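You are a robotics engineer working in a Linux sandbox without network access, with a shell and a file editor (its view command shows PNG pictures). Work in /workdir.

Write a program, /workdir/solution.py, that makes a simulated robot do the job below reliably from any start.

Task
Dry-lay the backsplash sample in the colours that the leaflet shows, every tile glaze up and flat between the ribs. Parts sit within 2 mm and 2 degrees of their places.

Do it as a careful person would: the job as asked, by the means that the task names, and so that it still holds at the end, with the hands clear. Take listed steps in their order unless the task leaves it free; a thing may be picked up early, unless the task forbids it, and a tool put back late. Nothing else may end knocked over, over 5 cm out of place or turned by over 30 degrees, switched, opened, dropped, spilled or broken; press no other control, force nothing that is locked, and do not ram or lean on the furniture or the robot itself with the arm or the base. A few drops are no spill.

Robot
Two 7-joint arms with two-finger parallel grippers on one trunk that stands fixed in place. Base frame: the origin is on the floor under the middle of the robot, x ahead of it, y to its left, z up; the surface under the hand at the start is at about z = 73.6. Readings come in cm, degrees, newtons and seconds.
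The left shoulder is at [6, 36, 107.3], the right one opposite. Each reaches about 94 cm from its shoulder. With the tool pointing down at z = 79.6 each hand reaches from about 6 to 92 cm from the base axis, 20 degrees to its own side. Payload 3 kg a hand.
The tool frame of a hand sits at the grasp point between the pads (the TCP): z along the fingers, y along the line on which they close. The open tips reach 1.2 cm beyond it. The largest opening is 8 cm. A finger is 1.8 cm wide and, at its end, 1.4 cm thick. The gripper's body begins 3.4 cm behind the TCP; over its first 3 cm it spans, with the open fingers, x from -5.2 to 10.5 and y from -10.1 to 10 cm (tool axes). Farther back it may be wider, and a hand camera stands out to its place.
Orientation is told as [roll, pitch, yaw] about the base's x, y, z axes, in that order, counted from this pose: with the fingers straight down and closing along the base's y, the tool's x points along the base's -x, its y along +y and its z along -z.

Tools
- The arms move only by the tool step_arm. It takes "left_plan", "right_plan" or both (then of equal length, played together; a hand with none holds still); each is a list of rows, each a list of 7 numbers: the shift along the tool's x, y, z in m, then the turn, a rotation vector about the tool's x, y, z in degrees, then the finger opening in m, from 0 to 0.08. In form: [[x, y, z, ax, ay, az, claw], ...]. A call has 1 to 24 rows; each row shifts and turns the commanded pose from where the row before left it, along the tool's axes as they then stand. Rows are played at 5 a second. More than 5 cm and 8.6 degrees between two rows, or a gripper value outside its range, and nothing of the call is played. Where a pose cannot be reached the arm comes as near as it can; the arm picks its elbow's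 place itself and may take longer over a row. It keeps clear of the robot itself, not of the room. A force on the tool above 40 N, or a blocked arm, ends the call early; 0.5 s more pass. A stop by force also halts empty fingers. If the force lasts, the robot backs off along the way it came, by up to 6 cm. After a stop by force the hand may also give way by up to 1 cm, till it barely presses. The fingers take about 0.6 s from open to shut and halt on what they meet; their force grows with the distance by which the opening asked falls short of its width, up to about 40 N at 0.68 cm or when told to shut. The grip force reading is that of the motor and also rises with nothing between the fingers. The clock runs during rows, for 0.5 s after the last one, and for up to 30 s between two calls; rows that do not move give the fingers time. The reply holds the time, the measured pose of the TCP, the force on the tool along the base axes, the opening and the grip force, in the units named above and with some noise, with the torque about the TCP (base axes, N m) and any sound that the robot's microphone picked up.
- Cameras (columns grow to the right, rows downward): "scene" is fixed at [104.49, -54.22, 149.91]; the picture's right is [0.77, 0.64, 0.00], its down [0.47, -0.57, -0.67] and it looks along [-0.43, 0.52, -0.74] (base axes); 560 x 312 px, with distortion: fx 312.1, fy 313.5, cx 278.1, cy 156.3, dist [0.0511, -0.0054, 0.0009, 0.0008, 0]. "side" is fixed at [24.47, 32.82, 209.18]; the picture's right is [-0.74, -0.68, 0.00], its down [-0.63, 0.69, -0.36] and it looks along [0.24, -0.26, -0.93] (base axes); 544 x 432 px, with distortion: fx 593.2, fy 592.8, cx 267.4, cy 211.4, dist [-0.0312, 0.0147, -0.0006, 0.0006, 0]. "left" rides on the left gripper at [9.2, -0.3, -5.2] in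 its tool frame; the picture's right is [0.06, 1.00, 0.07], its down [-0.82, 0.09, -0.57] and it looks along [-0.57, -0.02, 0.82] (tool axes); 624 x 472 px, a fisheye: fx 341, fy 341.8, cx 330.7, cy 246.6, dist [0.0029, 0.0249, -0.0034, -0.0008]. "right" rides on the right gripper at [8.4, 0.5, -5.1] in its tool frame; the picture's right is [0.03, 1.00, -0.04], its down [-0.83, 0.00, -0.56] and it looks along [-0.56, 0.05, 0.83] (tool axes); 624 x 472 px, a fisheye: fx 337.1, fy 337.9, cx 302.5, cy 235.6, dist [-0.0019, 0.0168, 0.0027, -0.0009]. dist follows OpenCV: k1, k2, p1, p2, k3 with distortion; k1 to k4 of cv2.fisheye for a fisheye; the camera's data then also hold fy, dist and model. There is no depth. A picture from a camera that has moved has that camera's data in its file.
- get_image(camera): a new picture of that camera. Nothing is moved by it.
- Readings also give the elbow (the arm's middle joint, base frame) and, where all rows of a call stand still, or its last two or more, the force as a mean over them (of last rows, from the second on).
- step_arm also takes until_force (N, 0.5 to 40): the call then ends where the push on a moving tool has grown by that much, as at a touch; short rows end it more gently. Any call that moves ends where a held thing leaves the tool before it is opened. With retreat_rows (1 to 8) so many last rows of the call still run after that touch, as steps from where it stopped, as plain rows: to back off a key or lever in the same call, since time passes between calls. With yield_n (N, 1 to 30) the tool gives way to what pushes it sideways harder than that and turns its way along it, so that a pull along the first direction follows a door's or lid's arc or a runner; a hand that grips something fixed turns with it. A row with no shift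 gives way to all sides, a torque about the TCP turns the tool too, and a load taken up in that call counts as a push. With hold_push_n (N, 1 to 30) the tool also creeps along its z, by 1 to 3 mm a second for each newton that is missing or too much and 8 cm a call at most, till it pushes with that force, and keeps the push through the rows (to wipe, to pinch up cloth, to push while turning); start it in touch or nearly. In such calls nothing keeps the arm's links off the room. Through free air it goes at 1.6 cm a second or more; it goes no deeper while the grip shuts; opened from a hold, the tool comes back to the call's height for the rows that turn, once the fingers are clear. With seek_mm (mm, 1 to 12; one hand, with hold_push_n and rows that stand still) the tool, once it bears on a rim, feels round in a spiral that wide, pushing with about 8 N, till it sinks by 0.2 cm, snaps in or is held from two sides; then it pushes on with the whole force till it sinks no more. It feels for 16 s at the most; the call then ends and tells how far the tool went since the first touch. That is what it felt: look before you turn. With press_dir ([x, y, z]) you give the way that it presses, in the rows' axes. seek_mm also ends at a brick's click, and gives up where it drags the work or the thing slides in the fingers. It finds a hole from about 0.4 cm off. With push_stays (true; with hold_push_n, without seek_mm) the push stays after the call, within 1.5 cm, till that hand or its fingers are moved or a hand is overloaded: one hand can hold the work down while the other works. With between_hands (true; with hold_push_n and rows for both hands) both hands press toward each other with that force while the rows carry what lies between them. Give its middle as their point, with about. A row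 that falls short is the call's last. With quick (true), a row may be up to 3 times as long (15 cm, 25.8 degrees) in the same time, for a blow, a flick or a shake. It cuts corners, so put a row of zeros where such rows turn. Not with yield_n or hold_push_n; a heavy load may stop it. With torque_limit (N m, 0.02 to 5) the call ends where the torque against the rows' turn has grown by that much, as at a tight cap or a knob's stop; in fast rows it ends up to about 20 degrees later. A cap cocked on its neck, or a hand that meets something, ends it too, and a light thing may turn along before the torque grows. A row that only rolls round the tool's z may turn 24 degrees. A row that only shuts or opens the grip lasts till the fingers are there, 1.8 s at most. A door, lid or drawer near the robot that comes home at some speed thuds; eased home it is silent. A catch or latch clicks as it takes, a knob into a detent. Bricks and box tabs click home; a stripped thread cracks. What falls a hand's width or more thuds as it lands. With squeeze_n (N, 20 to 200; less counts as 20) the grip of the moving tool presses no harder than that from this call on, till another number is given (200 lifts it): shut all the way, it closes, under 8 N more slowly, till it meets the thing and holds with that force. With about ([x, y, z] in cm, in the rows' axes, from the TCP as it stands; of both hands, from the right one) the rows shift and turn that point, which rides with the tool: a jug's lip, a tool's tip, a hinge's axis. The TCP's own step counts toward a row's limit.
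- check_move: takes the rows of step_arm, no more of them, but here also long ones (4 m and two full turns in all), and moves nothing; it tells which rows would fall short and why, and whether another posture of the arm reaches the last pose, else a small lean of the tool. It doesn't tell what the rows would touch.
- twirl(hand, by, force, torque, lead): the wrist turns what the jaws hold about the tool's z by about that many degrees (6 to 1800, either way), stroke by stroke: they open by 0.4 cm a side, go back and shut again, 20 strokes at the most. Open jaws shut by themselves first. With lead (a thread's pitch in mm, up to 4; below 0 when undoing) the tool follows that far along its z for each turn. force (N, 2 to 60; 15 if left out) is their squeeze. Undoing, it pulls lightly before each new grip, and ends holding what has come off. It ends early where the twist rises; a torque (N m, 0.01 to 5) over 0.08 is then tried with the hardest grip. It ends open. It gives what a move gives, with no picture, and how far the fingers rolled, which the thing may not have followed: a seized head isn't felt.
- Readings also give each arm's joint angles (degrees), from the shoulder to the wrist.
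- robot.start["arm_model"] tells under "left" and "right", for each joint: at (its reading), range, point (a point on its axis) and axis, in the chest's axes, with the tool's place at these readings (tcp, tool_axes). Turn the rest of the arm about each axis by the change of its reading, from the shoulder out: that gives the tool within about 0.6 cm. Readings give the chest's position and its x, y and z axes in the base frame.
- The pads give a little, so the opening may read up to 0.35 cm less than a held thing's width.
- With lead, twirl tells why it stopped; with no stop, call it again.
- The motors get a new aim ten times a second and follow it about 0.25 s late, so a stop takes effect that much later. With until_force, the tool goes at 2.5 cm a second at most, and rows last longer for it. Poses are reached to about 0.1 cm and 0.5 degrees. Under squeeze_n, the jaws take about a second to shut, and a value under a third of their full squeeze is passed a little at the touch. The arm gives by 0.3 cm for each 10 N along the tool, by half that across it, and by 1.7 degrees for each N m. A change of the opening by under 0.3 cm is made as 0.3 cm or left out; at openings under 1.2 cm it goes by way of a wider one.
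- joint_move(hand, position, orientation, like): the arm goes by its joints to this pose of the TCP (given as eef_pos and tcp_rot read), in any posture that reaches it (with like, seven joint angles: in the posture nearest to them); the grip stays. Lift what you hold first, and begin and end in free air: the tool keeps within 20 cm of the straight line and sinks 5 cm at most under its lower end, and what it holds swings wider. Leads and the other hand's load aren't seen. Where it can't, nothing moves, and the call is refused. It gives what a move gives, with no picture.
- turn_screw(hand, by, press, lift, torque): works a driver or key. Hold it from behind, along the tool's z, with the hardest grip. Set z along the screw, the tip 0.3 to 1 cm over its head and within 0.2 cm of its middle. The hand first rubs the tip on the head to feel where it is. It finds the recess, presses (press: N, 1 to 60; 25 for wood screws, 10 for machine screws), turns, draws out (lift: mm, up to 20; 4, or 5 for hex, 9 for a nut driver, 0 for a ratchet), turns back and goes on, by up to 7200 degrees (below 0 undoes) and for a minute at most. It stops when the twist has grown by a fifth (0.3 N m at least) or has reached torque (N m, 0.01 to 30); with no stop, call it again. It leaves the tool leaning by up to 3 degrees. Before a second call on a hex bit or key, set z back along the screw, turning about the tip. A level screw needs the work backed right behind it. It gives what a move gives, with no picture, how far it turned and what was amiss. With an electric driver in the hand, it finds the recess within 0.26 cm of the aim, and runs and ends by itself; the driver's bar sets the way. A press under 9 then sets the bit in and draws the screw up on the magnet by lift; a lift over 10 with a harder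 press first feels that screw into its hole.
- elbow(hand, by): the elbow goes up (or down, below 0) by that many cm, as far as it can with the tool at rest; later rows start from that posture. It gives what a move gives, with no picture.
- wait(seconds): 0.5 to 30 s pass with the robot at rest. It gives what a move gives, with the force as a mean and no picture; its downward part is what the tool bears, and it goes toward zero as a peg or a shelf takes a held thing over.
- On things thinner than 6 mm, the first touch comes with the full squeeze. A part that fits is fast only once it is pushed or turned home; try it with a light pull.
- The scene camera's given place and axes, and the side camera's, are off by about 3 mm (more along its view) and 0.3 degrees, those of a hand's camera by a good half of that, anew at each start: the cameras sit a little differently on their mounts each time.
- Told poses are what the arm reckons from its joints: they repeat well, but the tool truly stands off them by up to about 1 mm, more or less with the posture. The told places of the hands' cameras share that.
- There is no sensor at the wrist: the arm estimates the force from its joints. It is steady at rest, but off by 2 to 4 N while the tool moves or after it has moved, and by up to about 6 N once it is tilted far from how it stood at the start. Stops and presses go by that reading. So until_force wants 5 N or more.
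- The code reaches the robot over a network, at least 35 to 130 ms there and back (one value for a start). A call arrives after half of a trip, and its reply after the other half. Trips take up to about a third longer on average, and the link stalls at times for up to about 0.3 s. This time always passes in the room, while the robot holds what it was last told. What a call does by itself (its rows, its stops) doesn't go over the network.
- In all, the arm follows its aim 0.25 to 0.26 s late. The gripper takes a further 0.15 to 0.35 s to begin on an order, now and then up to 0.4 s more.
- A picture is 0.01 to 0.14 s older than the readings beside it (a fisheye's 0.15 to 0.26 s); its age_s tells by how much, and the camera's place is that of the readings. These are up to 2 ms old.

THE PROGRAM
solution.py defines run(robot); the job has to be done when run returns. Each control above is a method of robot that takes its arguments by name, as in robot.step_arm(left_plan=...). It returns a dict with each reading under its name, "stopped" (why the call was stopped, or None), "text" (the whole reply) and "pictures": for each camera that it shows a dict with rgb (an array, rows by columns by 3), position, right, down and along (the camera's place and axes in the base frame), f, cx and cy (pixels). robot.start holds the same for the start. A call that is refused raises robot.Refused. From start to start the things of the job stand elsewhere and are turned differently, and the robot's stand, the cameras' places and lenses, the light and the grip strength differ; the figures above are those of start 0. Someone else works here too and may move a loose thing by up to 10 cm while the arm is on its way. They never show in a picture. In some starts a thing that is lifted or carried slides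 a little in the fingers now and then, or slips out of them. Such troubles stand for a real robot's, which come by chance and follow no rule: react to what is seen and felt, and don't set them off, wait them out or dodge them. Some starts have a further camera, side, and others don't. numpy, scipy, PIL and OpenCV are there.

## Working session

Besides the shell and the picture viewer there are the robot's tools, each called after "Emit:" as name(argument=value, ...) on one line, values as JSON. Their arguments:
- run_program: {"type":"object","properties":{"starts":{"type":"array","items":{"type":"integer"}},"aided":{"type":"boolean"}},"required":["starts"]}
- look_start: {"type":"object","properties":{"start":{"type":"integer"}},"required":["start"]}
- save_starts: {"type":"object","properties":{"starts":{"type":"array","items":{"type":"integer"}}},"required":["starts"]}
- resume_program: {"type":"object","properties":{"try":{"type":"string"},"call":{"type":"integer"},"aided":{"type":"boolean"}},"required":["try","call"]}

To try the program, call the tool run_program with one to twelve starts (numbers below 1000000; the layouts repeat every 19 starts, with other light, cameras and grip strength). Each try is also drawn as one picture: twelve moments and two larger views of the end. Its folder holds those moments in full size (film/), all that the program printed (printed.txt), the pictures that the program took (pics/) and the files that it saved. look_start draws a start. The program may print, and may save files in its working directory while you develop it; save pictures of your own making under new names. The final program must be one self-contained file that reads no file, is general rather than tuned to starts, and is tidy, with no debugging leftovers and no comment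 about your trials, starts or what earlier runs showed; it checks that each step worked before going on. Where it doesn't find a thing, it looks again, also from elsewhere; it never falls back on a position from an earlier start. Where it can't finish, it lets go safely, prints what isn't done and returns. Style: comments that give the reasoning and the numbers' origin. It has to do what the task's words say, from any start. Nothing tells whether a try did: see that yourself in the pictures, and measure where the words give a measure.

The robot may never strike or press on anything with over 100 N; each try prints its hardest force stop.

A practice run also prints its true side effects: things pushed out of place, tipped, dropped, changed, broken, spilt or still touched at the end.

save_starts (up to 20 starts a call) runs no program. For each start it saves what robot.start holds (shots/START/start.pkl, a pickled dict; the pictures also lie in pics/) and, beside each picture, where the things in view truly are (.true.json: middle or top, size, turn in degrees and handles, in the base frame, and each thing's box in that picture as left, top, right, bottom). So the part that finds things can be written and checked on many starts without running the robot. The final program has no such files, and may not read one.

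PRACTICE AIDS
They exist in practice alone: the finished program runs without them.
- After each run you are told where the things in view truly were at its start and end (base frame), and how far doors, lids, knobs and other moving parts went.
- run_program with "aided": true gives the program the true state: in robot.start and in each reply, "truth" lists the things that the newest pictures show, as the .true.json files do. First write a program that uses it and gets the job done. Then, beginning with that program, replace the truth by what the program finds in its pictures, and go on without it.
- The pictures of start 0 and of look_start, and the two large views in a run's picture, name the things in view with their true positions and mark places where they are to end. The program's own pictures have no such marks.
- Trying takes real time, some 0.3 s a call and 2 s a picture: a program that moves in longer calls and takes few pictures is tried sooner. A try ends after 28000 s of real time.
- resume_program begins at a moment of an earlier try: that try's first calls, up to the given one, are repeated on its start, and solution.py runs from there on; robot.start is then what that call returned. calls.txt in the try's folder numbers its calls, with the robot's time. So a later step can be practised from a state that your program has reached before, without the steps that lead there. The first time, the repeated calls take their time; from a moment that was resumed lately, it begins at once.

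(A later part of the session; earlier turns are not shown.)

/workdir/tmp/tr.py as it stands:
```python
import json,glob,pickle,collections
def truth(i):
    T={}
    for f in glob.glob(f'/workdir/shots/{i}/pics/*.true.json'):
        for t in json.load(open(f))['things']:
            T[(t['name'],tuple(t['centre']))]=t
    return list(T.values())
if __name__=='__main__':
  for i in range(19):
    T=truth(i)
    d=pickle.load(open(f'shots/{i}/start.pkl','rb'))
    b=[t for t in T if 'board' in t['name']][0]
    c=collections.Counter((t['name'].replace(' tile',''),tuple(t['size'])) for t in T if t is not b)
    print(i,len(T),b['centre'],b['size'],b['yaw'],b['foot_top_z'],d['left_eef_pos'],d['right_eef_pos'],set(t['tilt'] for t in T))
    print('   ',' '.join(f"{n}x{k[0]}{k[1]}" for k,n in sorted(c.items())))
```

View /workdir/tmp/a.png

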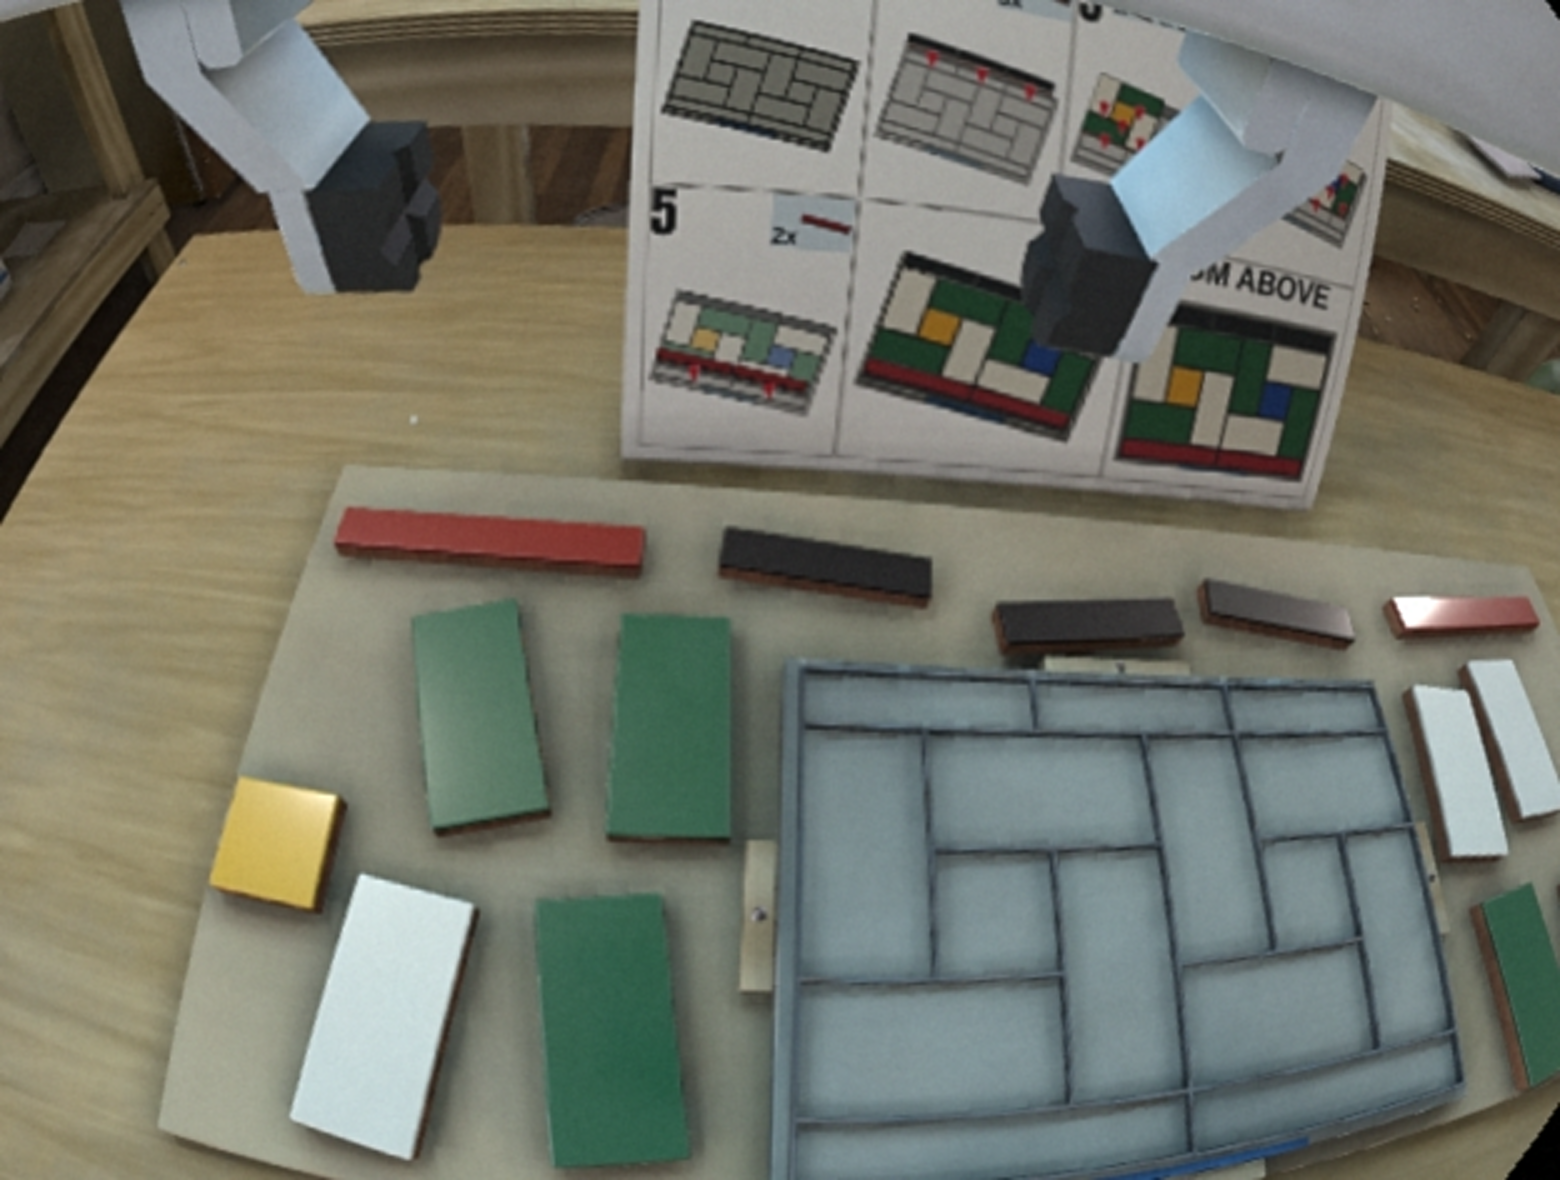

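```bash
cd /workdir; python3 - <<'E'
import sys; sys.path.insert(0,'tmp')
from tr import *
for i in range(10,19):
    T=truth(i)
    d=pickle.load(open(f'shots/{i}/start.pkl','rb'))
    bb=[t for t in T if 'tile' not in t['name'] or 'size' not in t]
    print(i,len(T),[{k:v for k,v in b.items() if k!='box'} for b in bb],d['left_eef_pos'],d['right_eef_pos'],set(t.get('tilt') for t in T), [t.get('size') for t in T if 'red' in t['name']][:1])
E

```

```text
10 16 [{'name': 'orange crew t-shirt', 'centre': [59.9, -51.7, 78.6], 'corners': [[51.1, -44.5, 74.6], [53.2, -66.4, 75.0], [68.2, -62.0, 74.4], [66.5, -44.3, 80.4]], 'top_z': 88.7, 'own_corners': [[50.6, -52.3, 74.6], [61.0, -50.0, 74.4], [51.6, -64.5, 75.5], [53.2, -45.6, 74.4]], 'lies_open': 0.12, 'neck': [70.9, -55.2, 74.7]}] [65.27, 20.36, 108.43] [49.31, -26.31, 101.69] {0, None} [[14.8, 2.2, 1.2]]
11 16 [{'name': 'ribbed backer board', 'centre': [60.2, -10.4, 76.9], 'size': [30.3, 20.7, 1.6], 'yaw': -95.0, 'tilt': 0, 'foot_top_z': [76.1, 77.7]}] [50.68, 9.24, 104.27] [43.96, -27.51, 106.21] {0} [[14.2, 2.1, 1.1]]
12 16 [{'name': 'ribbed backer board', 'centre': [59.4, -5.0, 76.6], 'size': [31.0, 21.1, 1.7], 'yaw': -88.0, 'tilt': 0, 'foot_top_z': [75.8, 77.5]}] [48.91, 23.11, 103.91] [57.56, -31.09, 100.79] {0} [[14.6, 2.2, 1.1]]
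13 16 [{'name': 'ribbed backer board', 'centre': [66.2, -4.2, 76.7], 'size': [32.0, 21.8, 1.7], 'yaw': -95.0, 'tilt': 0, 'foot_top_z': [75.8, 77.5]}] [53.9, 13.77, 110.02] [51.47, -28.49, 107.89] {0} [[15.0, 2.3, 1.2]]
14 16 [{'name': 'ribbed backer board', 'centre': [66.6, -12.9, 75.8], 'size': [32.0, 21.8, 1.7], 'yaw': -95.0, 'tilt': 0, 'foot_top_z': [74.9, 76.6]}] [59.46, 21.54, 99.62] [50.79, -29.57, 104.53] {0} [[15.0, 2.3, 1.2]]
15 16 [{'name': 'ribbed backer board', 'centre': [68.4, -3.0, 76.3], 'size': [30.5, 20.7, 1.6], 'yaw': -89.0, 'tilt': 0, 'foot_top_z': [75.4, 77.1]}] [60.98, 33.66, 103.19] [61.87, -20.59, 108.6] {0} [[14.3, 2.1, 1.1]]
16 16 [{'name': 'ribbed backer board', 'centre': [67.1, -0.3, 75.7], 'size': [31.4, 21.4, 1.7], 'yaw': -85.0, 'tilt': 0, 'foot_top_z': [74.9, 76.6]}] [54.59, 18.29, 99.69] [57.53, -33.15, 109.09] {0} [[14.7, 2.2, 1.2]]
17 16 [{'name': 'orange crew t-shirt', 'centre': [59.4, -52.1, 78.2], 'corners': [[50.8, -44.5, 74.2], [52.3, -66.5, 74.6], [67.4, -62.5, 74.0], [66.1, -44.8, 80.0]], 'top_z': 88.3, 'own_corners': [[50.0, -52.4, 74.2], [60.5, -50.3, 74.0], [50.7, -64.5, 75.1], [52.9, -45.8, 74.0]], 'lies_open': 0.12, 'neck': [70.3, -55.8, 74.3]}] [61.12, 31.65, 109.06] [59.67, -27.81, 108.17] {0, None} [[14.7, 2.2, 1.2]]
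18 16 [{'name': 'ribbed backer board', 'centre': [59.7, -0.1, 77.0], 'size': [31.2, 21.2, 1.7], 'yaw': -87.0, 'tilt': 0, 'foot_top_z': [76.1, 77.8]}] [62.1, 17.86, 101.74] [44.17, -29.45, 103.84] {0} [[14.6, 2.2, 1.1]]
```

```bash
cd /workdir; mkdir -p dev; cat > dev/base.py <<'E'
import numpy as np, pickle, time
from scipy.spatial.transform import Rotation as Rot
R0=np.diag([-1.,1.,-1.])
def rot(rpy): return Rot.from_euler('xyz',rpy,degrees=True).as_matrix()@R0
class Bot:
    def __init__(s,robot):
        s.r=robot; s.last=robot.start; s.log=[('start',robot.start)]
        s.gap={h:min(8.0,robot.start[h+'_finger_gap']) for h in('left','right')}
    def pose(s,h): return np.array(s.last[h+'_eef_pos'],float),rot(s.last[h+'_tcp_rot'])
    def rows(s,h,p,R,gap,step=4.0,turn=8.0):
        p0,Ra=s.pose(h)
        rv=Rot.from_matrix(Ra.T@R).as_rotvec(degrees=True)
        n=int(max(1,np.ceil(np.linalg.norm(p-p0)/step),np.ceil(np.linalg.norm(rv)/turn)))
        out=[]
        for i in range(n):
            Ri=Ra@Rot.from_rotvec(rv*i/n,degrees=True).as_matrix()
            out.append([*(Ri.T@(p-p0)/n/100),*(rv/n),gap/100])
        return out
    def go(s,h,p,rpy=None,gap=None,tag='',step=4.0,settle=1,**kw):
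        if gap is not None: s.gap[h]=gap
        R=s.pose(h)[1] if rpy is None else rot(rpy)
        rows=s.rows(h,np.array(p,float),R,s.gap[h],step)+[[0]*6+[s.gap[h]/100]]*settle
        rows=[[float(v) for v in r] for r in rows]
        for i in range(0,len(rows),24):
            t=time.time()
            s.last=s.r.step_arm(**{h+'_plan':rows[i:i+24]},**kw)
        L=s.last
        print(tag,h,np.round(p,2),rpy,'->',L['time_s'],L[h+'_eef_pos'],L[h+'_tcp_rot'],'F',L[h+'_ft_force'],'gap',L[h+'_finger_gap'],L[h+'_finger_force'],L['stopped'],list(L['pictures']),round(time.time()-t,1))
        s.log.append((tag,L))
        return L
    def img(s,c,tag=''):
        t=time.time()
        L=s.r.get_image(camera=c); s.log.append((tag,L)); print('img',c,tag,round(time.time()-t,1)); return L
    def save(s,n='log.pkl'):
        pickle.dump([(t,{k:(v if k!='pictures' else {c:dict(p) for c,p in v.items()}) for k,v in L.items()}) for t,L in s.log],open(n,'wb'))
E
cat dev/base.py > solution.py; cat >> solution.py <<'E'
def run(robot):
    b=Bot(robot)
    L=b.go('left',[74,3,98],[0,-25,0],tag='leaf1'); print(L['text']); print(L.keys())
    L=b.img('left','leaf1'); print(L['text']); print(L.keys())
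    b.go('left',[80,3,104],[0,-35,0],tag='leaf2'); b.img('left','leaf2')
    b.go('left',[80,-6,90],[0,-25,0],tag='leaf3'); b.img('left','leaf3')
    b.go('left',[70,0,98],[0,25,0],tag='top'); b.img('left','top')
    b.go('left',[63,0,88],[0,0,0],tag='b1'); b.img('left','b1')
    b.go('left',[63,0,80],[0,0,0],tag='b2'); b.img('left','b2')
    b.go('left',[58,10,79],[0,0,0],gap=4.0,tag='b3'); b.img('left','b3')
    b.go('left',[58,10,79],[0,0,60],gap=0.0,tag='b4'); b.img('left','b4')
    b.go('left',[58,10,90],[0,0,90],gap=4.0,tag='b5'); b.img('left','b5')
    b.go('right',[58,-14,98],[0,-45,90],tag='r'); b.img('right','r'); b.img('scene')
    b.save()
E
```

```text
(no output)
```

Emit:
run_program(starts=[0], aided=true)

```text
start 0: the program ran to its end; ended at 21 s after 21 calls; force stops 0; side effects: none; picture: runs/002_start0/film.png
truly, at the start (base frame, cm): black border tile middle [78.5, -11.1, 75.3], turned -96.0 degrees; black border tile middle [77.1, 1.0, 75.3], turned -83.0 degrees; black border tile middle [79.1, 14.2, 75.3], turned -95.0 degrees; green oblong tile middle [70.5, 20.6, 75.3], turned -177.0 degrees; white oblong tile middle [71.1, -28.2, 75.3], turned -177.0 degrees; yellow square tile middle [63.1, 36.2, 75.3], turned 90.0 degrees; white oblong tile middle [56.8, -30.8, 75.3], turned 173.0 degrees; green oblong tile middle [58.0, 21.8, 75.3], turned -170.0 degrees; white oblong tile middle [57.2, 30.2, 75.3], turned 175.0 degrees; green oblong tile middle [70.2, 28.9, 75.3], turned 18.0 degrees; blue square tile middle [65.1, -36.0, 75.3], turned -12.0 degrees; green oblong tile middle [57.0, -23.5, 75.3], turned -172.0 degrees; white oblong tile middle [69.1, -21.6, 75.3], turned 176.0 degrees; red border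 tile middle [79.6, -28.1, 75.3], turned 95.0 degrees; red border tile middle [78.9, 30.4, 75.3], turned 91.0 degrees; ribbed backer board middle [63.1, -0.2, 75.6], turned -89.0 degrees
truly, at the end (base frame, cm): black border tile middle [78.5, -11.1, 75.3], turned -96.0 degrees; black border tile middle [77.1, 1.0, 75.3], turned -83.0 degrees; black border tile middle [79.1, 14.2, 75.3], turned -95.0 degrees; green oblong tile middle [70.5, 20.6, 75.3], turned -177.0 degrees; white oblong tile middle [71.1, -28.2, 75.3], turned -177.0 degrees; yellow square tile middle [63.1, 36.2, 75.3], turned 90.0 degrees; white oblong tile middle [56.8, -30.8, 75.3], turned 173.0 degrees; green oblong tile middle [58.0, 21.8, 75.3], turned -170.0 degrees; white oblong tile middle [57.2, 30.2, 75.3], turned 175.0 degrees; green oblong tile middle [70.2, 28.9, 75.3], turned 18.0 degrees; blue square tile middle [65.1, -36.0, 75.3], turned -12.0 degrees; green oblong tile middle [57.0, -23.5, 75.3], turned -172.0 degrees; white oblong tile middle [69.1, -21.6, 75.3], turned 176.0 degrees; red border tile middle [79.6, -28.1, 75.3], turned 95.0 degrees; red border tile middle [78.9, 30.4, 75.3], turned 91.0 degrees; ribbed backer board middle [63.1, -0.2, 75.6], turned -89.0 degrees
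eft_tcp_rot: [-0.2, -24.8, 0.2]
left_ft_force: [0.5, 0.8, -1.5]
left_wrist_torque: [-0.28, -0.11, -0.07]
left_finger_gap: 8.01
left_finger_force: 0.0
left_joint angles: [25.9, 32.2, 1.3, 93.4, -21.0, 33.6, 42.4]
left_elbow: [27.39, 25.4, 129.61]
right_eef_pos: [57.7, -33.34, 108.86]
right_tcp_rot: [0.0, -0.1, 0.0]
right_ft_force: [0.8, -0.5, -0.2]
right_wrist_torque: [-0.01, 0.12, -0.03]
right_finger_gap: 8.01
right_finger_force: 0.0
right_joint angles: [0.6, -5.9, 2.3, 122.8, 0.2, 62.9, 2.8]
right_elbow: [10.91, -35.61, 139.6]
left joints allow a turn about the tool's z of: [270.0, -120.0]
chest position: [-0.01, 0.01, 107.31]
chest axes: [[1.0, -0.0001, 0.0], [0.0001, 1.0, 0.0], [0.0, 0.0, 1.0]]
dict_keys(['stopped', 'text', 'time_s', 'left_eef_pos', 'left_tcp_rot', 'left_ft_force', 'left_wrist_torque', 'left_finger_gap', 'left_finger_force', 'left_joint angles', 'left_elbow', 'right_eef_pos', 'right_tcp_rot', 'right_ft_force', 'right_wrist_torque', 'right_finger_gap', 'right_finger_force', 'right_joint angles', 'right_elbow', "left joints allow a turn about the tool's z of", 'chest position', 'chest axes', 'truth', 'pictures'])
img left leaf1 1.0
taken
dict_keys(['stopped', 'text', 'taken', 'truth', 'pictures'])
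leaf2 left [ 80   3 104] [0, -35, 0] -> 3.6 [79.95, 3.02, 104.06] [0.2, -35.3, 0.0] F [0.9, -0.2, -1.2] gap 8.01 0.0 None [] 0.8
img left leaf2 0.8
leaf3 left [80 -6 90] [0, -25, 0] -> 5.6 [79.95, -6.07, 90.0] [0.1, -25.1, -0.2] F [1.4, 0.3, -1.5] gap 8.01 0.1 None [] 1.0
img left leaf3 1.0
top left [70  0 98] [0, 25, 0] -> 7.5 [73.08, -1.78, 95.45] [-0.2, 9.1, 0.0] F [0.7, 1.3, 1.3] gap 8.01 0.2 None [] 1.2
img left top 0.8
b1 left [63  0 88] [0, 0, 0] -> 9.9 [62.81, -0.02, 88.12] [0.0, 0.5, -0.4] F [-0.3, 1.5, 0.4] gap 8.01 0.1 None [] 1.2
img left b1 0.7
b2 left [63  0 80] [0, 0, 0] -> 11.4 [63.06, 0.02, 79.96] [0.0, 0.0, 0.1] F [0.3, 1.6, 0.3] gap 8.01 0.1 None [] 0.8
img left b2 0.9
b3 left [58 10 79] [0, 0, 0] -> 13.1 [58.06, 10.08, 79.07] [-0.1, -0.1, 0.1] F [0.5, 0.6, 2.0] gap 4.0 0.0 None [] 0.8
img left b3 0.9
b4 left [58 10 79] [0, 0, 60] -> 15.6 [57.94, 9.96, 78.96] [-0.1, -0.2, 60.1] F [0.9, 0.7, 0.6] gap 0.0 30.8 None [] 1.3
img left b4 0.8
b5 left [58 10 90] [0, 0, 90] -> 17.4 [58.04, 9.98, 90.01] [0.1, 0.1, 90.0] F [2.5, 1.8, 0.7] gap 4.0 0.0 None [] 1.0
img left b5 0.9
r right [ 58 -14  98] [0, -45, 90] -> 21.0 [57.95, -14.03, 97.99] [-0.1, -45.2, 90.2] F [1.3, -1.4, -2.3] gap 8.01 0.0 None [] 1.9
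img right r 0.8
img scene  0.5
```

```bash
cd /workdir; ls -R runs/002_start0 | head -60; cat runs/002_start0/calls.txt | cut -c1-200 | head; head -8 runs/002_start0/printed.txt; python3 - <<'E'
import cv2,numpy as np,glob
fs=sorted(glob.glob('runs/002_start0/pics/*left.png')+glob.glob('runs/002_start0/pics/*right.png'))
print(fs)
ims=[cv2.imread(f)[::-1,::-1] for f in fs if '000' not in f.split('/')[-1]]
while len(ims)%3: ims.append(np.zeros_like(ims[0]))
cv2.imwrite('tmp/a.png',np.vstack([np.hstack(ims[j:j+3]) for j in range(0,9,3)]))
E
```

```text
runs/002_start0:
calls.txt
film
film.png
log.pkl
pics
printed.txt
solution.py

runs/002_start0/film:
00_0s.png
01_0s.png
02_6s.png
03_6s.png
04_11s.png
05_11s.png
06_17s.png
07_17s.png
08_21s.png
09_21s.png
10_21s.png
11_21s.png

runs/002_start0/pics:
000_left.json
000_left.png
000_right.json
000_right.png
000_scene.json
000_scene.png
000_side.json
000_side.png
002_left.json
002_left.png
004_left.json
004_left.png
007_left.json
007_left.png
009_left.json
009_left.png
011_left.json
011_left.png
014_left.json
014_left.png
016_left.json
016_left.png
018_left.json
018_left.png
021_left.json
021_left.png
023_right.json
023_right.png
024_scene.json
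024_scene.png
1 2.0 s step_arm
2 2.1 s get_image
3 3.6 s step_arm
4 3.7 s get_image
5 5.6 s step_arm
6 5.7 s get_image
7 7.5 s step_arm
8 7.7 s get_image
9 9.9 s step_arm
10 10.0 s get_image
leaf1 left [74  3 98] [0, -25, 0] -> 2.0 [73.99, 2.98, 97.96] [-0.2, -24.8, 0.2] F [0.5, 0.8, -1.5] gap 8.01 0.0 None [] 1.2
time_s: 2.0
left_eef_pos: [73.99, 2.98, 97.96]
left_tcp_rot: [-0.2, -24.8, 0.2]
left_ft_force: [0.5, 0.8, -1.5]
left_wrist_torque: [-0.28, -0.11, -0.07]
left_finger_gap: 8.01
left_finger_force: 0.0
['runs/002_start0/pics/000_left.png', 'runs/002_start0/pics/000_right.png', 'runs/002_start0/pics/002_left.png', 'runs/002_start0/pics/004_left.png', 'runs/002_start0/pics/007_left.png', 'runs/002_start0/pics/009_left.png', 'runs/002_start0/pics/011_left.png', 'runs/002_start0/pics/014_left.png', 'runs/002_start0/pics/016_left.png', 'runs/002_start0/pics/018_left.png', 'runs/002_start0/pics/021_left.png', 'runs/002_start0/pics/023_right.png']
```

View /workdir/tmp/a.png

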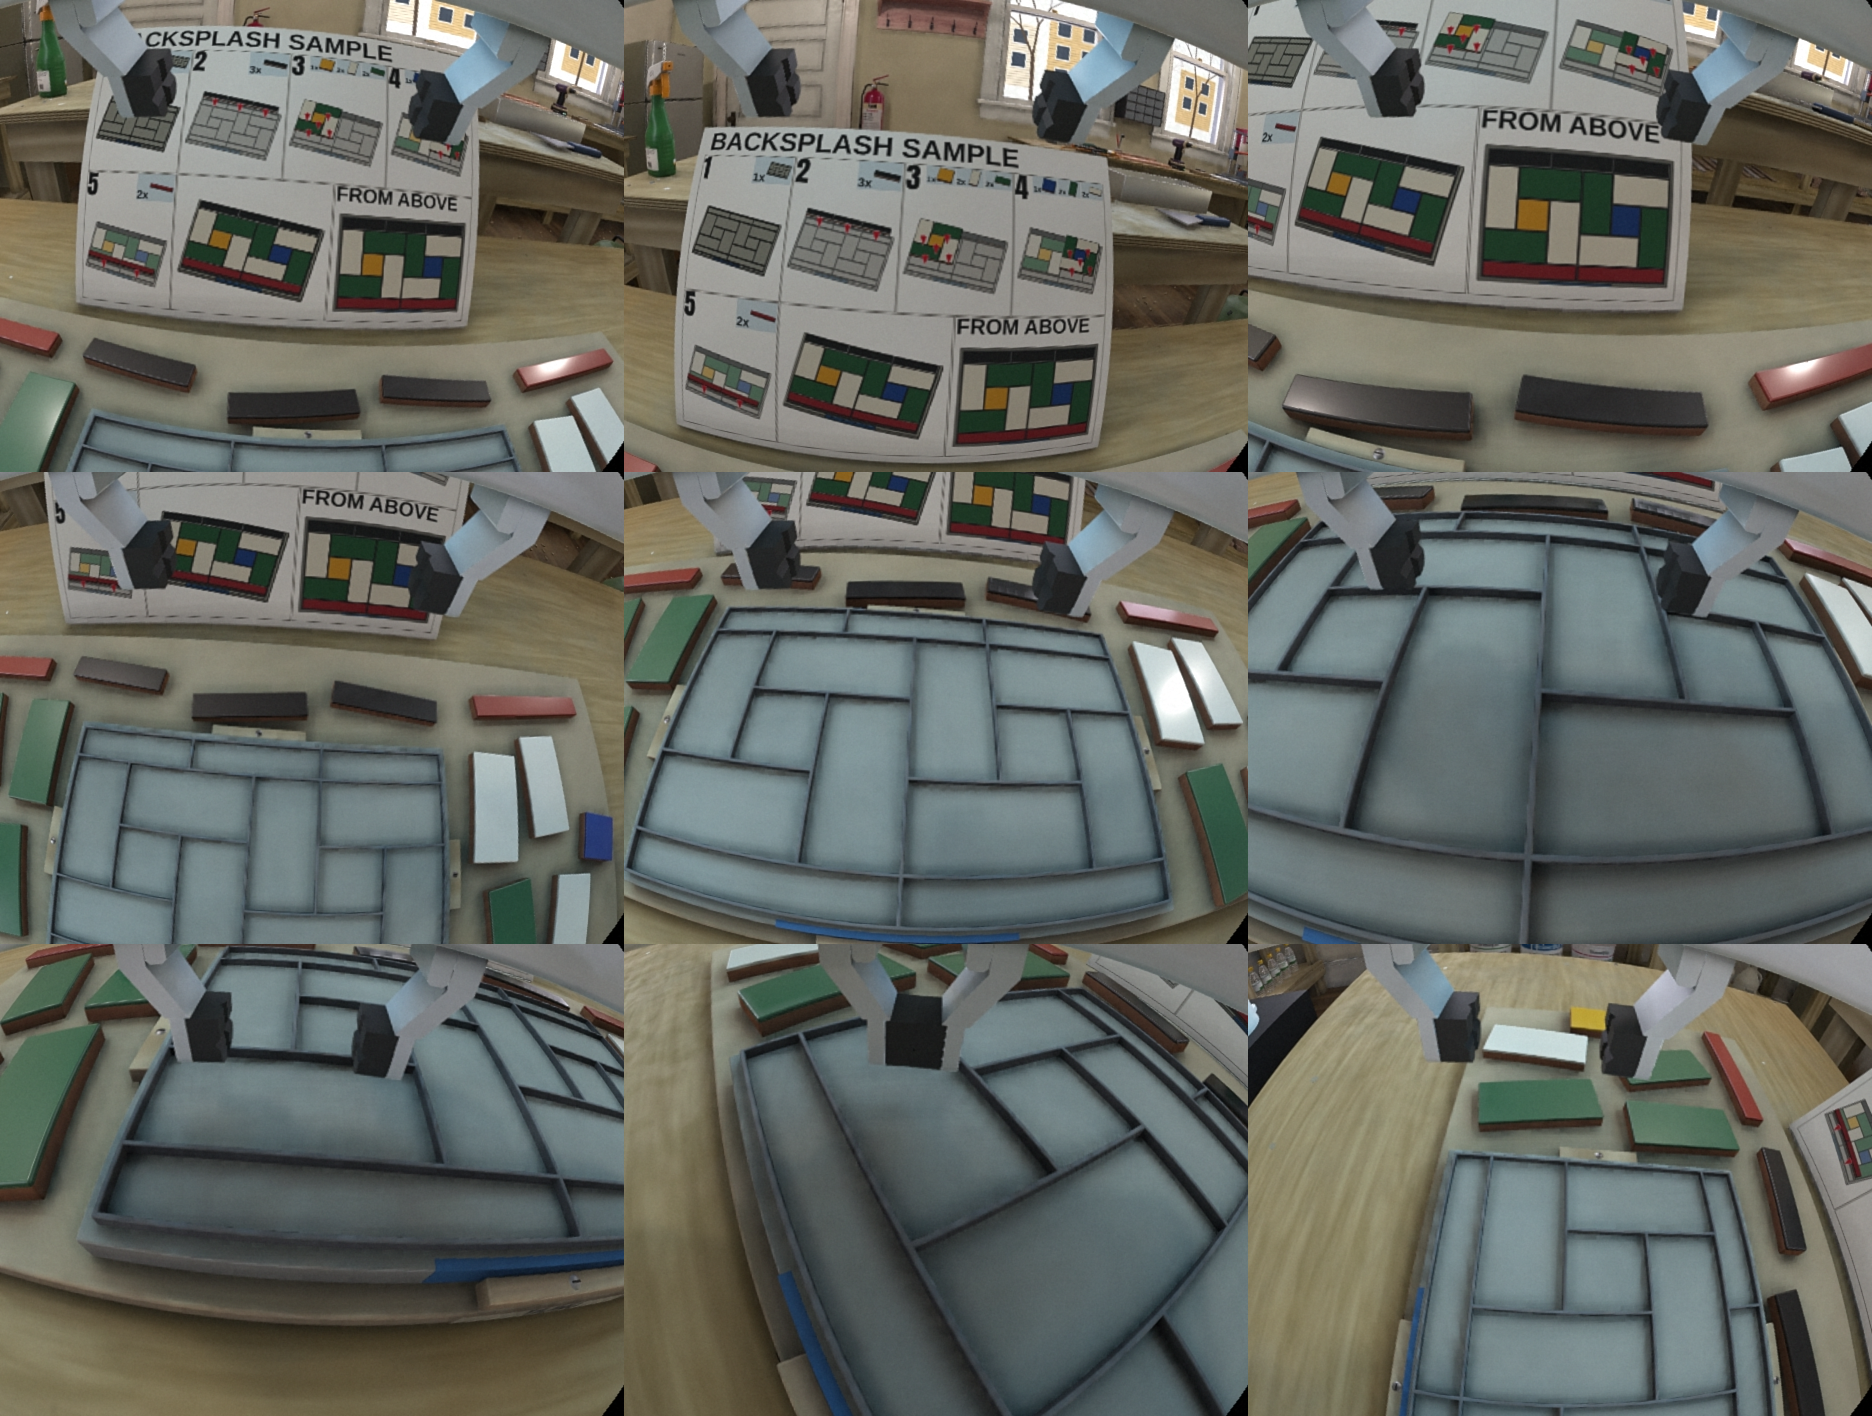

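```bash
cd /workdir; python3 - <<'E'
import cv2,numpy as np,glob
g=lambda f:(255*(cv2.imread('runs/002_start0/pics/'+f)[::-1,::-1]/255.)**0.6).astype(np.uint8)
a=g('016_left.png')[0:240,0:520]; b=g('004_left.png')[0:170,40:560]
cv2.imwrite('tmp/a.png',cv2.resize(np.vstack([a,b]),None,fx=3,fy=3,interpolation=cv2.INTER_CUBIC))
E
```

```text
(no output)
```

View /workdir/tmp/a.png

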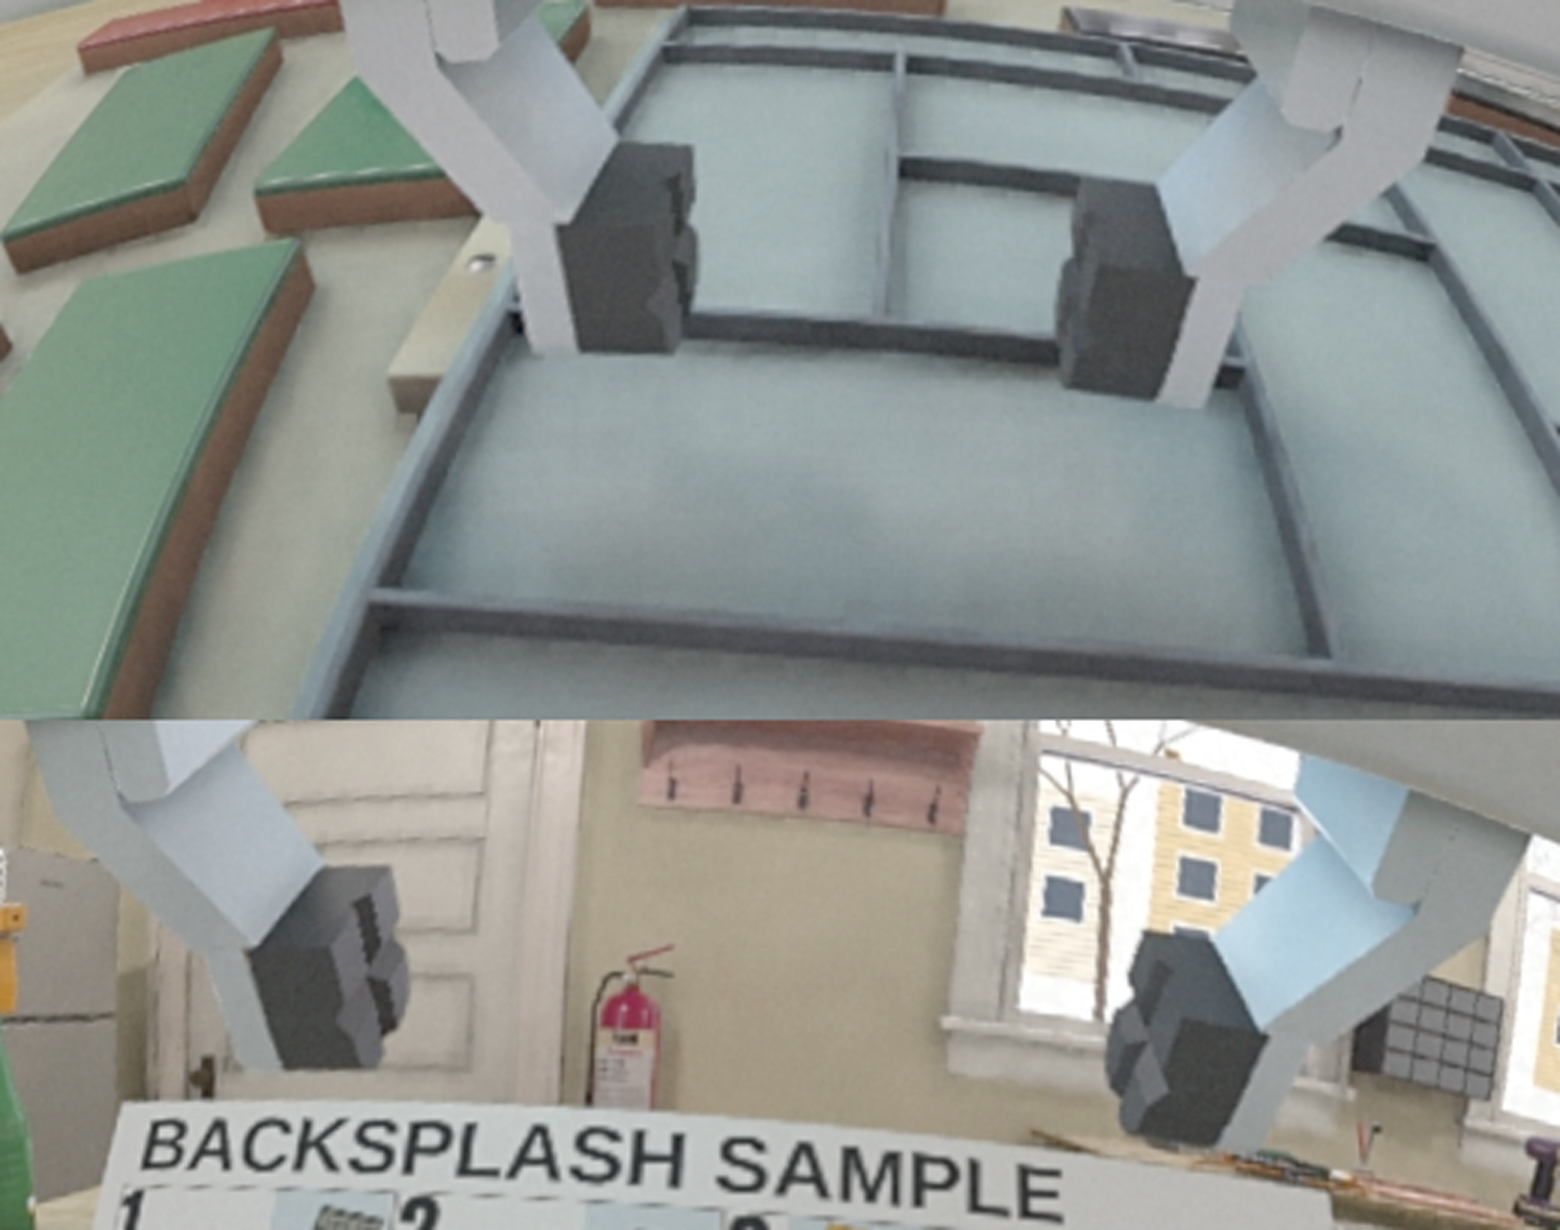

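Emit:
save_starts(starts=[19,20,21,22,28,29,33,34,36,1015,5003,77777,123456,999999])

```text
shots/19: start.pkl, pics/000_scene.true.json, pics/000_right.true.json, pics/000_left.true.json, pics/000_side.true.json
shots/20: start.pkl, pics/000_scene.true.json, pics/000_right.true.json, pics/000_left.true.json, pics/000_side.true.json
shots/21: start.pkl, pics/000_scene.true.json, pics/000_right.true.json, pics/000_left.true.json, pics/000_side.true.json
shots/22: start.pkl, pics/000_scene.true.json, pics/000_right.true.json, pics/000_left.true.json, pics/000_side.true.json
shots/28: start.pkl, pics/000_scene.true.json, pics/000_right.true.json, pics/000_left.true.json, pics/000_side.true.json
shots/29: start.pkl, pics/000_scene.true.json, pics/000_right.true.json, pics/000_left.true.json, pics/000_side.true.json
shots/33: start.pkl, pics/000_scene.true.json, pics/000_right.true.json, pics/000_left.true.json, pics/000_side.true.json
shots/34: start.pkl, pics/000_scene.true.json, pics/000_right.true.json, pics/000_left.true.json, pics/000_side.true.json
shots/36: start.pkl, pics/000_scene.true.json, pics/000_right.true.json, pics/000_left.true.json, pics/000_side.true.json
shots/1015: start.pkl, pics/000_scene.true.json, pics/000_right.true.json, pics/000_left.true.json, pics/000_side.true.json
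shots/5003: start.pkl, pics/000_scene.true.json, pics/000_right.true.json, pics/000_left.true.json, pics/000_side.true.json
shots/77777: start.pkl, pics/000_scene.true.json, pics/000_right.true.json, pics/000_left.true.json, pics/000_side.true.json
shots/123456: start.pkl, pics/000_scene.true.json, pics/000_right.true.json, pics/000_left.true.json, pics/000_side.true.json
shots/999999: start.pkl, pics/000_scene.true.json, pics/000_right.true.json, pics/000_left.true.json, pics/000_side.true.json
```

```bash
cd /workdir; python3 - <<'E'
import sys,os; sys.path.insert(0,'tmp')
from tr import *
import numpy as np
def corners(t):
    a=np.radians(t['yaw']); u=np.array([np.cos(a),np.sin(a)]); v=np.array([-u[1],u[0]]); return np.array(t['centre'][:2]),u,v
def inside(t,P):
    c,u,v=corners(t); return (abs((P-c)@u)<t['size'][0]/2)&(abs((P-c)@v)<t['size'][1]/2)
for i in sorted(map(int,os.listdir('shots'))):
    T=[t for t in truth(i) if 'size' in t]
    out=[];gaps=[]
    for t in T:
        if 'tile' not in t['name']: continue
        c,u,v=corners(t)
        d=min(np.hypot(*(c-[6,36])),np.hypot(*(c-[6,-36])))
        if d>77: out.append((t['name'][:3],round(float(d),1)))
        g=9
        for s in(1,-1):
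            for e in np.arange(0,3,0.05):
                P=np.array([c+v*s*(t['size'][1]/2+e)+u*k for k in np.linspace(-.9,.9,7)])
                if any(inside(o,P).any() for o in T if o is not t): g=min(g,e);break
        if g<2.2: gaps.append((t['name'][:3],round(float(g),2)))
    b=[t for t in T if 'board' in t['name']]
    print(i,i%19,(b[0]['centre'],b[0]['size'][0],b[0]['yaw']) if b else None,set(t['tilt'] for t in T),'far',out,'gaps',gaps)
E

```

```text
0 0 ([63.1, -0.2, 75.6], 32.4, -89.0) {0} far [('bla', 79.2)] gaps [('bla', 1.8), ('gre', 2.0), ('whi', 1.5), ('whi', 1.75)]
1 1 ([63.5, -0.8, 76.2], 31.2, -87.0) {0} far [('bla', 77.7), ('bla', 81.6)] gaps [('whi', 2.0), ('gre', 2.1), ('whi', 1.95)]
2 2 ([63.5, 2.2, 76.4], 31.8, -96.0) {0} far [('bla', 77.9), ('bla', 82.3), ('bla', 78.9), ('red', 78.5)] gaps [('gre', 1.95), ('whi', 1.7)]
3 3 ([59.9, 14.0, 75.0], 30.1, -86.0) {0} far [('bla', 77.6)] gaps [('gre', 1.85), ('whi', 2.1), ('gre', 1.45), ('whi', 1.65), ('red', 1.5)]
4 4 ([59.5, -6.6, 76.4], 31.3, -92.0) {0} far [('bla', 77.5), ('bla', 77.8)] gaps [('whi', 2.05), ('blu', 1.55), ('gre', 1.9), ('red', 1.45)]
5 5 ([63.8, 0.9, 75.5], 31.1, -95.0) {0} far [('bla', 81.0), ('bla', 77.4)] gaps [('gre', 1.6), ('whi', 1.95), ('whi', 1.8), ('gre', 1.9), ('whi', 1.8)]
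6 6 ([62.6, 0.6, 76.0], 30.7, -87.0) {0} far [('bla', 78.2), ('bla', 81.3)] gaps [('gre', 2.1), ('whi', 2.05), ('gre', 1.6), ('whi', 1.9)]
7 7 ([64.9, 0.5, 76.7], 30.5, -95.0) {0} far [('bla', 77.1), ('bla', 80.1), ('bla', 78.8), ('red', 78.8)] gaps [('whi', 1.7), ('whi', 1.75), ('gre', 2.1), ('whi', 2.1), ('red', 1.9)]
8 8 ([63.9, 1.2, 74.9], 30.3, -86.0) {0} far [('bla', 78.0), ('bla', 79.8), ('red', 77.1)] gaps [('whi', 1.95), ('gre', 1.6), ('whi', 1.65), ('blu', 1.65)]
9 9 ([62.4, -2.7, 76.8], 30.4, -90.0) {0} far [('bla', 79.1), ('bla', 77.9)] gaps [('gre', 1.5), ('yel', 1.55), ('whi', 1.9), ('gre', 2.0), ('whi', 2.15), ('gre', 1.5)]
10 10 None {0} far [('bla', 78.7)] gaps [('gre', 1.55), ('whi', 1.4), ('whi', 1.4), ('blu', 1.45)]
11 11 ([60.2, -10.4, 76.9], 30.3, -95.0) {0} far [] gaps [('bla', 2.0), ('gre', 1.45), ('whi', 1.85), ('yel', 1.65), ('blu', 2.1)]
12 12 ([59.4, -5.0, 76.6], 31.0, -88.0) {0} far [] gaps [('gre', 2.0)]
13 13 ([66.2, -4.2, 76.7], 32.0, -95.0) {0} far [('bla', 78.5), ('bla', 83.9), ('bla', 83.9), ('red', 82.3)] gaps [('yel', 1.75), ('blu', 2.1), ('gre', 1.75)]
14 14 ([66.6, -12.9, 75.8], 32.0, -95.0) {0} far [('bla', 79.9), ('bla', 84.3), ('red', 82.2)] gaps [('whi', 1.8), ('red', 1.5)]
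15 15 ([68.4, -3.0, 76.3], 30.5, -89.0) {0} far [('bla', 80.7), ('bla', 86.5), ('bla', 81.6), ('red', 78.7), ('red', 80.6)] gaps [('gre', 2.05), ('whi', 2.05), ('gre', 2.0), ('whi', 1.8), ('gre', 1.65), ('blu', 1.95), ('gre', 1.9), ('whi', 1.65)]
16 16 ([67.1, -0.3, 75.7], 31.4, -85.0) {0} far [('bla', 82.4), ('bla', 83.5), ('bla', 79.1), ('red', 81.1)] gaps [('whi', 1.75), ('whi', 1.45)]
17 17 None {0} far [('bla', 79.4), ('bla', 78.4)] gaps [('yel', 2.05)]
18 18 ([59.7, -0.1, 77.0], 31.2, -87.0) {0} far [('bla', 79.6)] gaps [('yel', 2.1), ('whi', 1.95)]
19 0 ([63.1, -0.2, 75.6], 32.4, -89.0) {0} far [('bla', 79.2)] gaps [('bla', 1.8), ('gre', 2.0), ('whi', 1.5), ('whi', 1.75)]
20 1 ([63.5, -0.8, 76.2], 31.2, -87.0) {0} far [('bla', 77.7), ('bla', 81.6)] gaps [('whi', 2.0), ('gre', 2.1), ('whi', 1.95)]
21 2 ([63.5, 2.2, 76.4], 31.8, -96.0) {0} far [('bla', 77.9), ('bla', 82.3), ('bla', 78.9), ('red', 78.5)] gaps [('gre', 1.95), ('whi', 1.7)]
22 3 None {0} far [('bla', 77.6)] gaps [('gre', 1.85), ('whi', 2.1), ('red', 1.5)]
28 9 None {0} far [('bla', 79.1), ('bla', 77.9)] gaps [('gre', 1.5), ('yel', 1.55), ('whi', 1.9), ('whi', 2.15), ('gre', 1.5)]
29 10 ([61.8, 5.0, 76.3], 31.5, -91.0) {0} far [('bla', 78.7)] gaps [('gre', 1.55), ('whi', 1.4), ('gre', 1.95), ('whi', 1.4), ('blu', 1.45)]
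33 14 ([66.6, -12.9, 75.8], 32.0, -95.0) {0} far [('bla', 79.9), ('bla', 84.3), ('red', 82.2)] gaps [('whi', 1.8), ('red', 1.5)]
34 15 ([68.4, -3.0, 76.3], 30.5, -89.0) {0} far [('bla', 80.7), ('bla', 86.5), ('bla', 81.6), ('red', 78.7), ('red', 80.6)] gaps [('gre', 2.05), ('whi', 2.05), ('gre', 2.0), ('whi', 1.8), ('gre', 1.65), ('blu', 1.95), ('gre', 1.9), ('whi', 1.65)]
36 17 None {0} far [('bla', 79.4), ('bla', 78.4)] gaps [('yel', 2.05)]
1015 8 ([63.9, 1.2, 74.9], 30.3, -86.0) {0} far [('bla', 78.0), ('bla', 79.8), ('red', 77.1)] gaps [('whi', 1.95), ('gre', 1.6), ('whi', 1.65), ('blu', 1.65)]
5003 6 ([62.6, 0.6, 76.0], 30.7, -87.0) {0} far [('bla', 78.2), ('bla', 81.3)] gaps [('gre', 2.0), ('whi', 1.95), ('gre', 1.5), ('whi', 2.0)]
77777 10 None {0} far [('bla', 78.7)] gaps [('gre', 1.55), ('whi', 1.4), ('whi', 1.4), ('blu', 1.45)]
123456 13 ([66.2, -4.2, 76.7], 32.0, -95.0) {0} far [('bla', 78.6), ('bla', 83.9), ('bla', 83.9), ('red', 82.3)] gaps [('yel', 1.75), ('blu', 2.0), ('gre', 1.75)]
999999 10 None {0} far [('bla', 78.7)] gaps [('gre', 1.55), ('whi', 1.4), ('whi', 1.4), ('blu', 1.45)]
```

```bash
cd /workdir; cat > dev/cam.py <<'E'
import numpy as np, cv2, pickle
from scipy.spatial.transform import Rotation as Rot
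class View:
    def __init__(s,p):
        s.rgb=p['rgb']; s.pos=np.array(p['position'],float)
        A=np.array([p['right'],p['down'],p['along']],float).T
        U,_,V=np.linalg.svd(A); s.R=U@V
        s.f=np.array([p['f'],p['fy']]); s.c=np.array([p['cx'],p['cy']]); s.k=np.array(p['dist']); s.model=p['model']
    def proj(s,P):
        q=(P-s.pos)@s.R
        if s.model=='fisheye':
            r=np.hypot(q[...,0],q[...,1])+1e-12; t=np.arctan2(r,q[...,2]); t2=t*t; k=s.k
            d=t*(1+t2*(k[0]+t2*(k[1]+t2*(k[2]+t2*k[3]))))
            return q[...,:2]*(d/r)[...,None]*s.f+s.c
        x=q[...,0]/q[...,2]; y=q[...,1]/q[...,2]; r2=x*x+y*y; k=s.k
        m=1+r2*(k[0]+r2*(k[1]+r2*k[4]))
        return np.stack([x*m+2*k[2]*x*y+k[3]*(r2+2*x*x),y*m+k[2]*(r2+2*y*y)+2*k[3]*x*y],-1)*s.f+s.c
    def ortho(s,z,x0,x1,y0,y1,res):
        X,Y=np.meshgrid(np.arange(x1,x0,-res),np.arange(y1,y0,-res),indexing='ij')
        uv=s.proj(np.stack([X,Y,np.full_like(X,z)],-1)).astype(np.float32)
        return cv2.remap(s.rgb,uv[...,0],uv[...,1],cv2.INTER_CUBIC)
def save(n,im): cv2.imwrite('/workdir/tmp/'+n,np.ascontiguousarray(im[...,::-1]) if im.ndim==3 else im)
E
python3 - <<'E'
import sys; sys.path.insert(0,'dev')
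from cam import *
L=pickle.load(open('runs/002_start0/log.pkl','rb'))
V={t:View(list(r['pictures'].values())[0]) for t,r in L if r['pictures'] and t!='start'}
ims=[V[k].ortho(76.3,50,77,-19,19,0.05) for k in ['b1','b5','top','r']]
save('a.png',np.vstack([np.hstack(ims[:2]),np.hstack(ims[2:])]))
print([r for t,r in L if t=='r'][1]['truth'][:2])
E
```

```text
[{'name': 'black border tile', 'centre': [78.5, -11.1, 75.3], 'size': [10.0, 2.3, 1.2], 'yaw': -96.0, 'tilt': 0, 'foot_top_z': [74.8, 75.9]}, {'name': 'black border tile', 'centre': [77.1, 1.0, 75.3], 'size': [10.0, 2.3, 1.2], 'yaw': -83.0, 'tilt': 0, 'foot_top_z': [74.8, 75.9]}]
```

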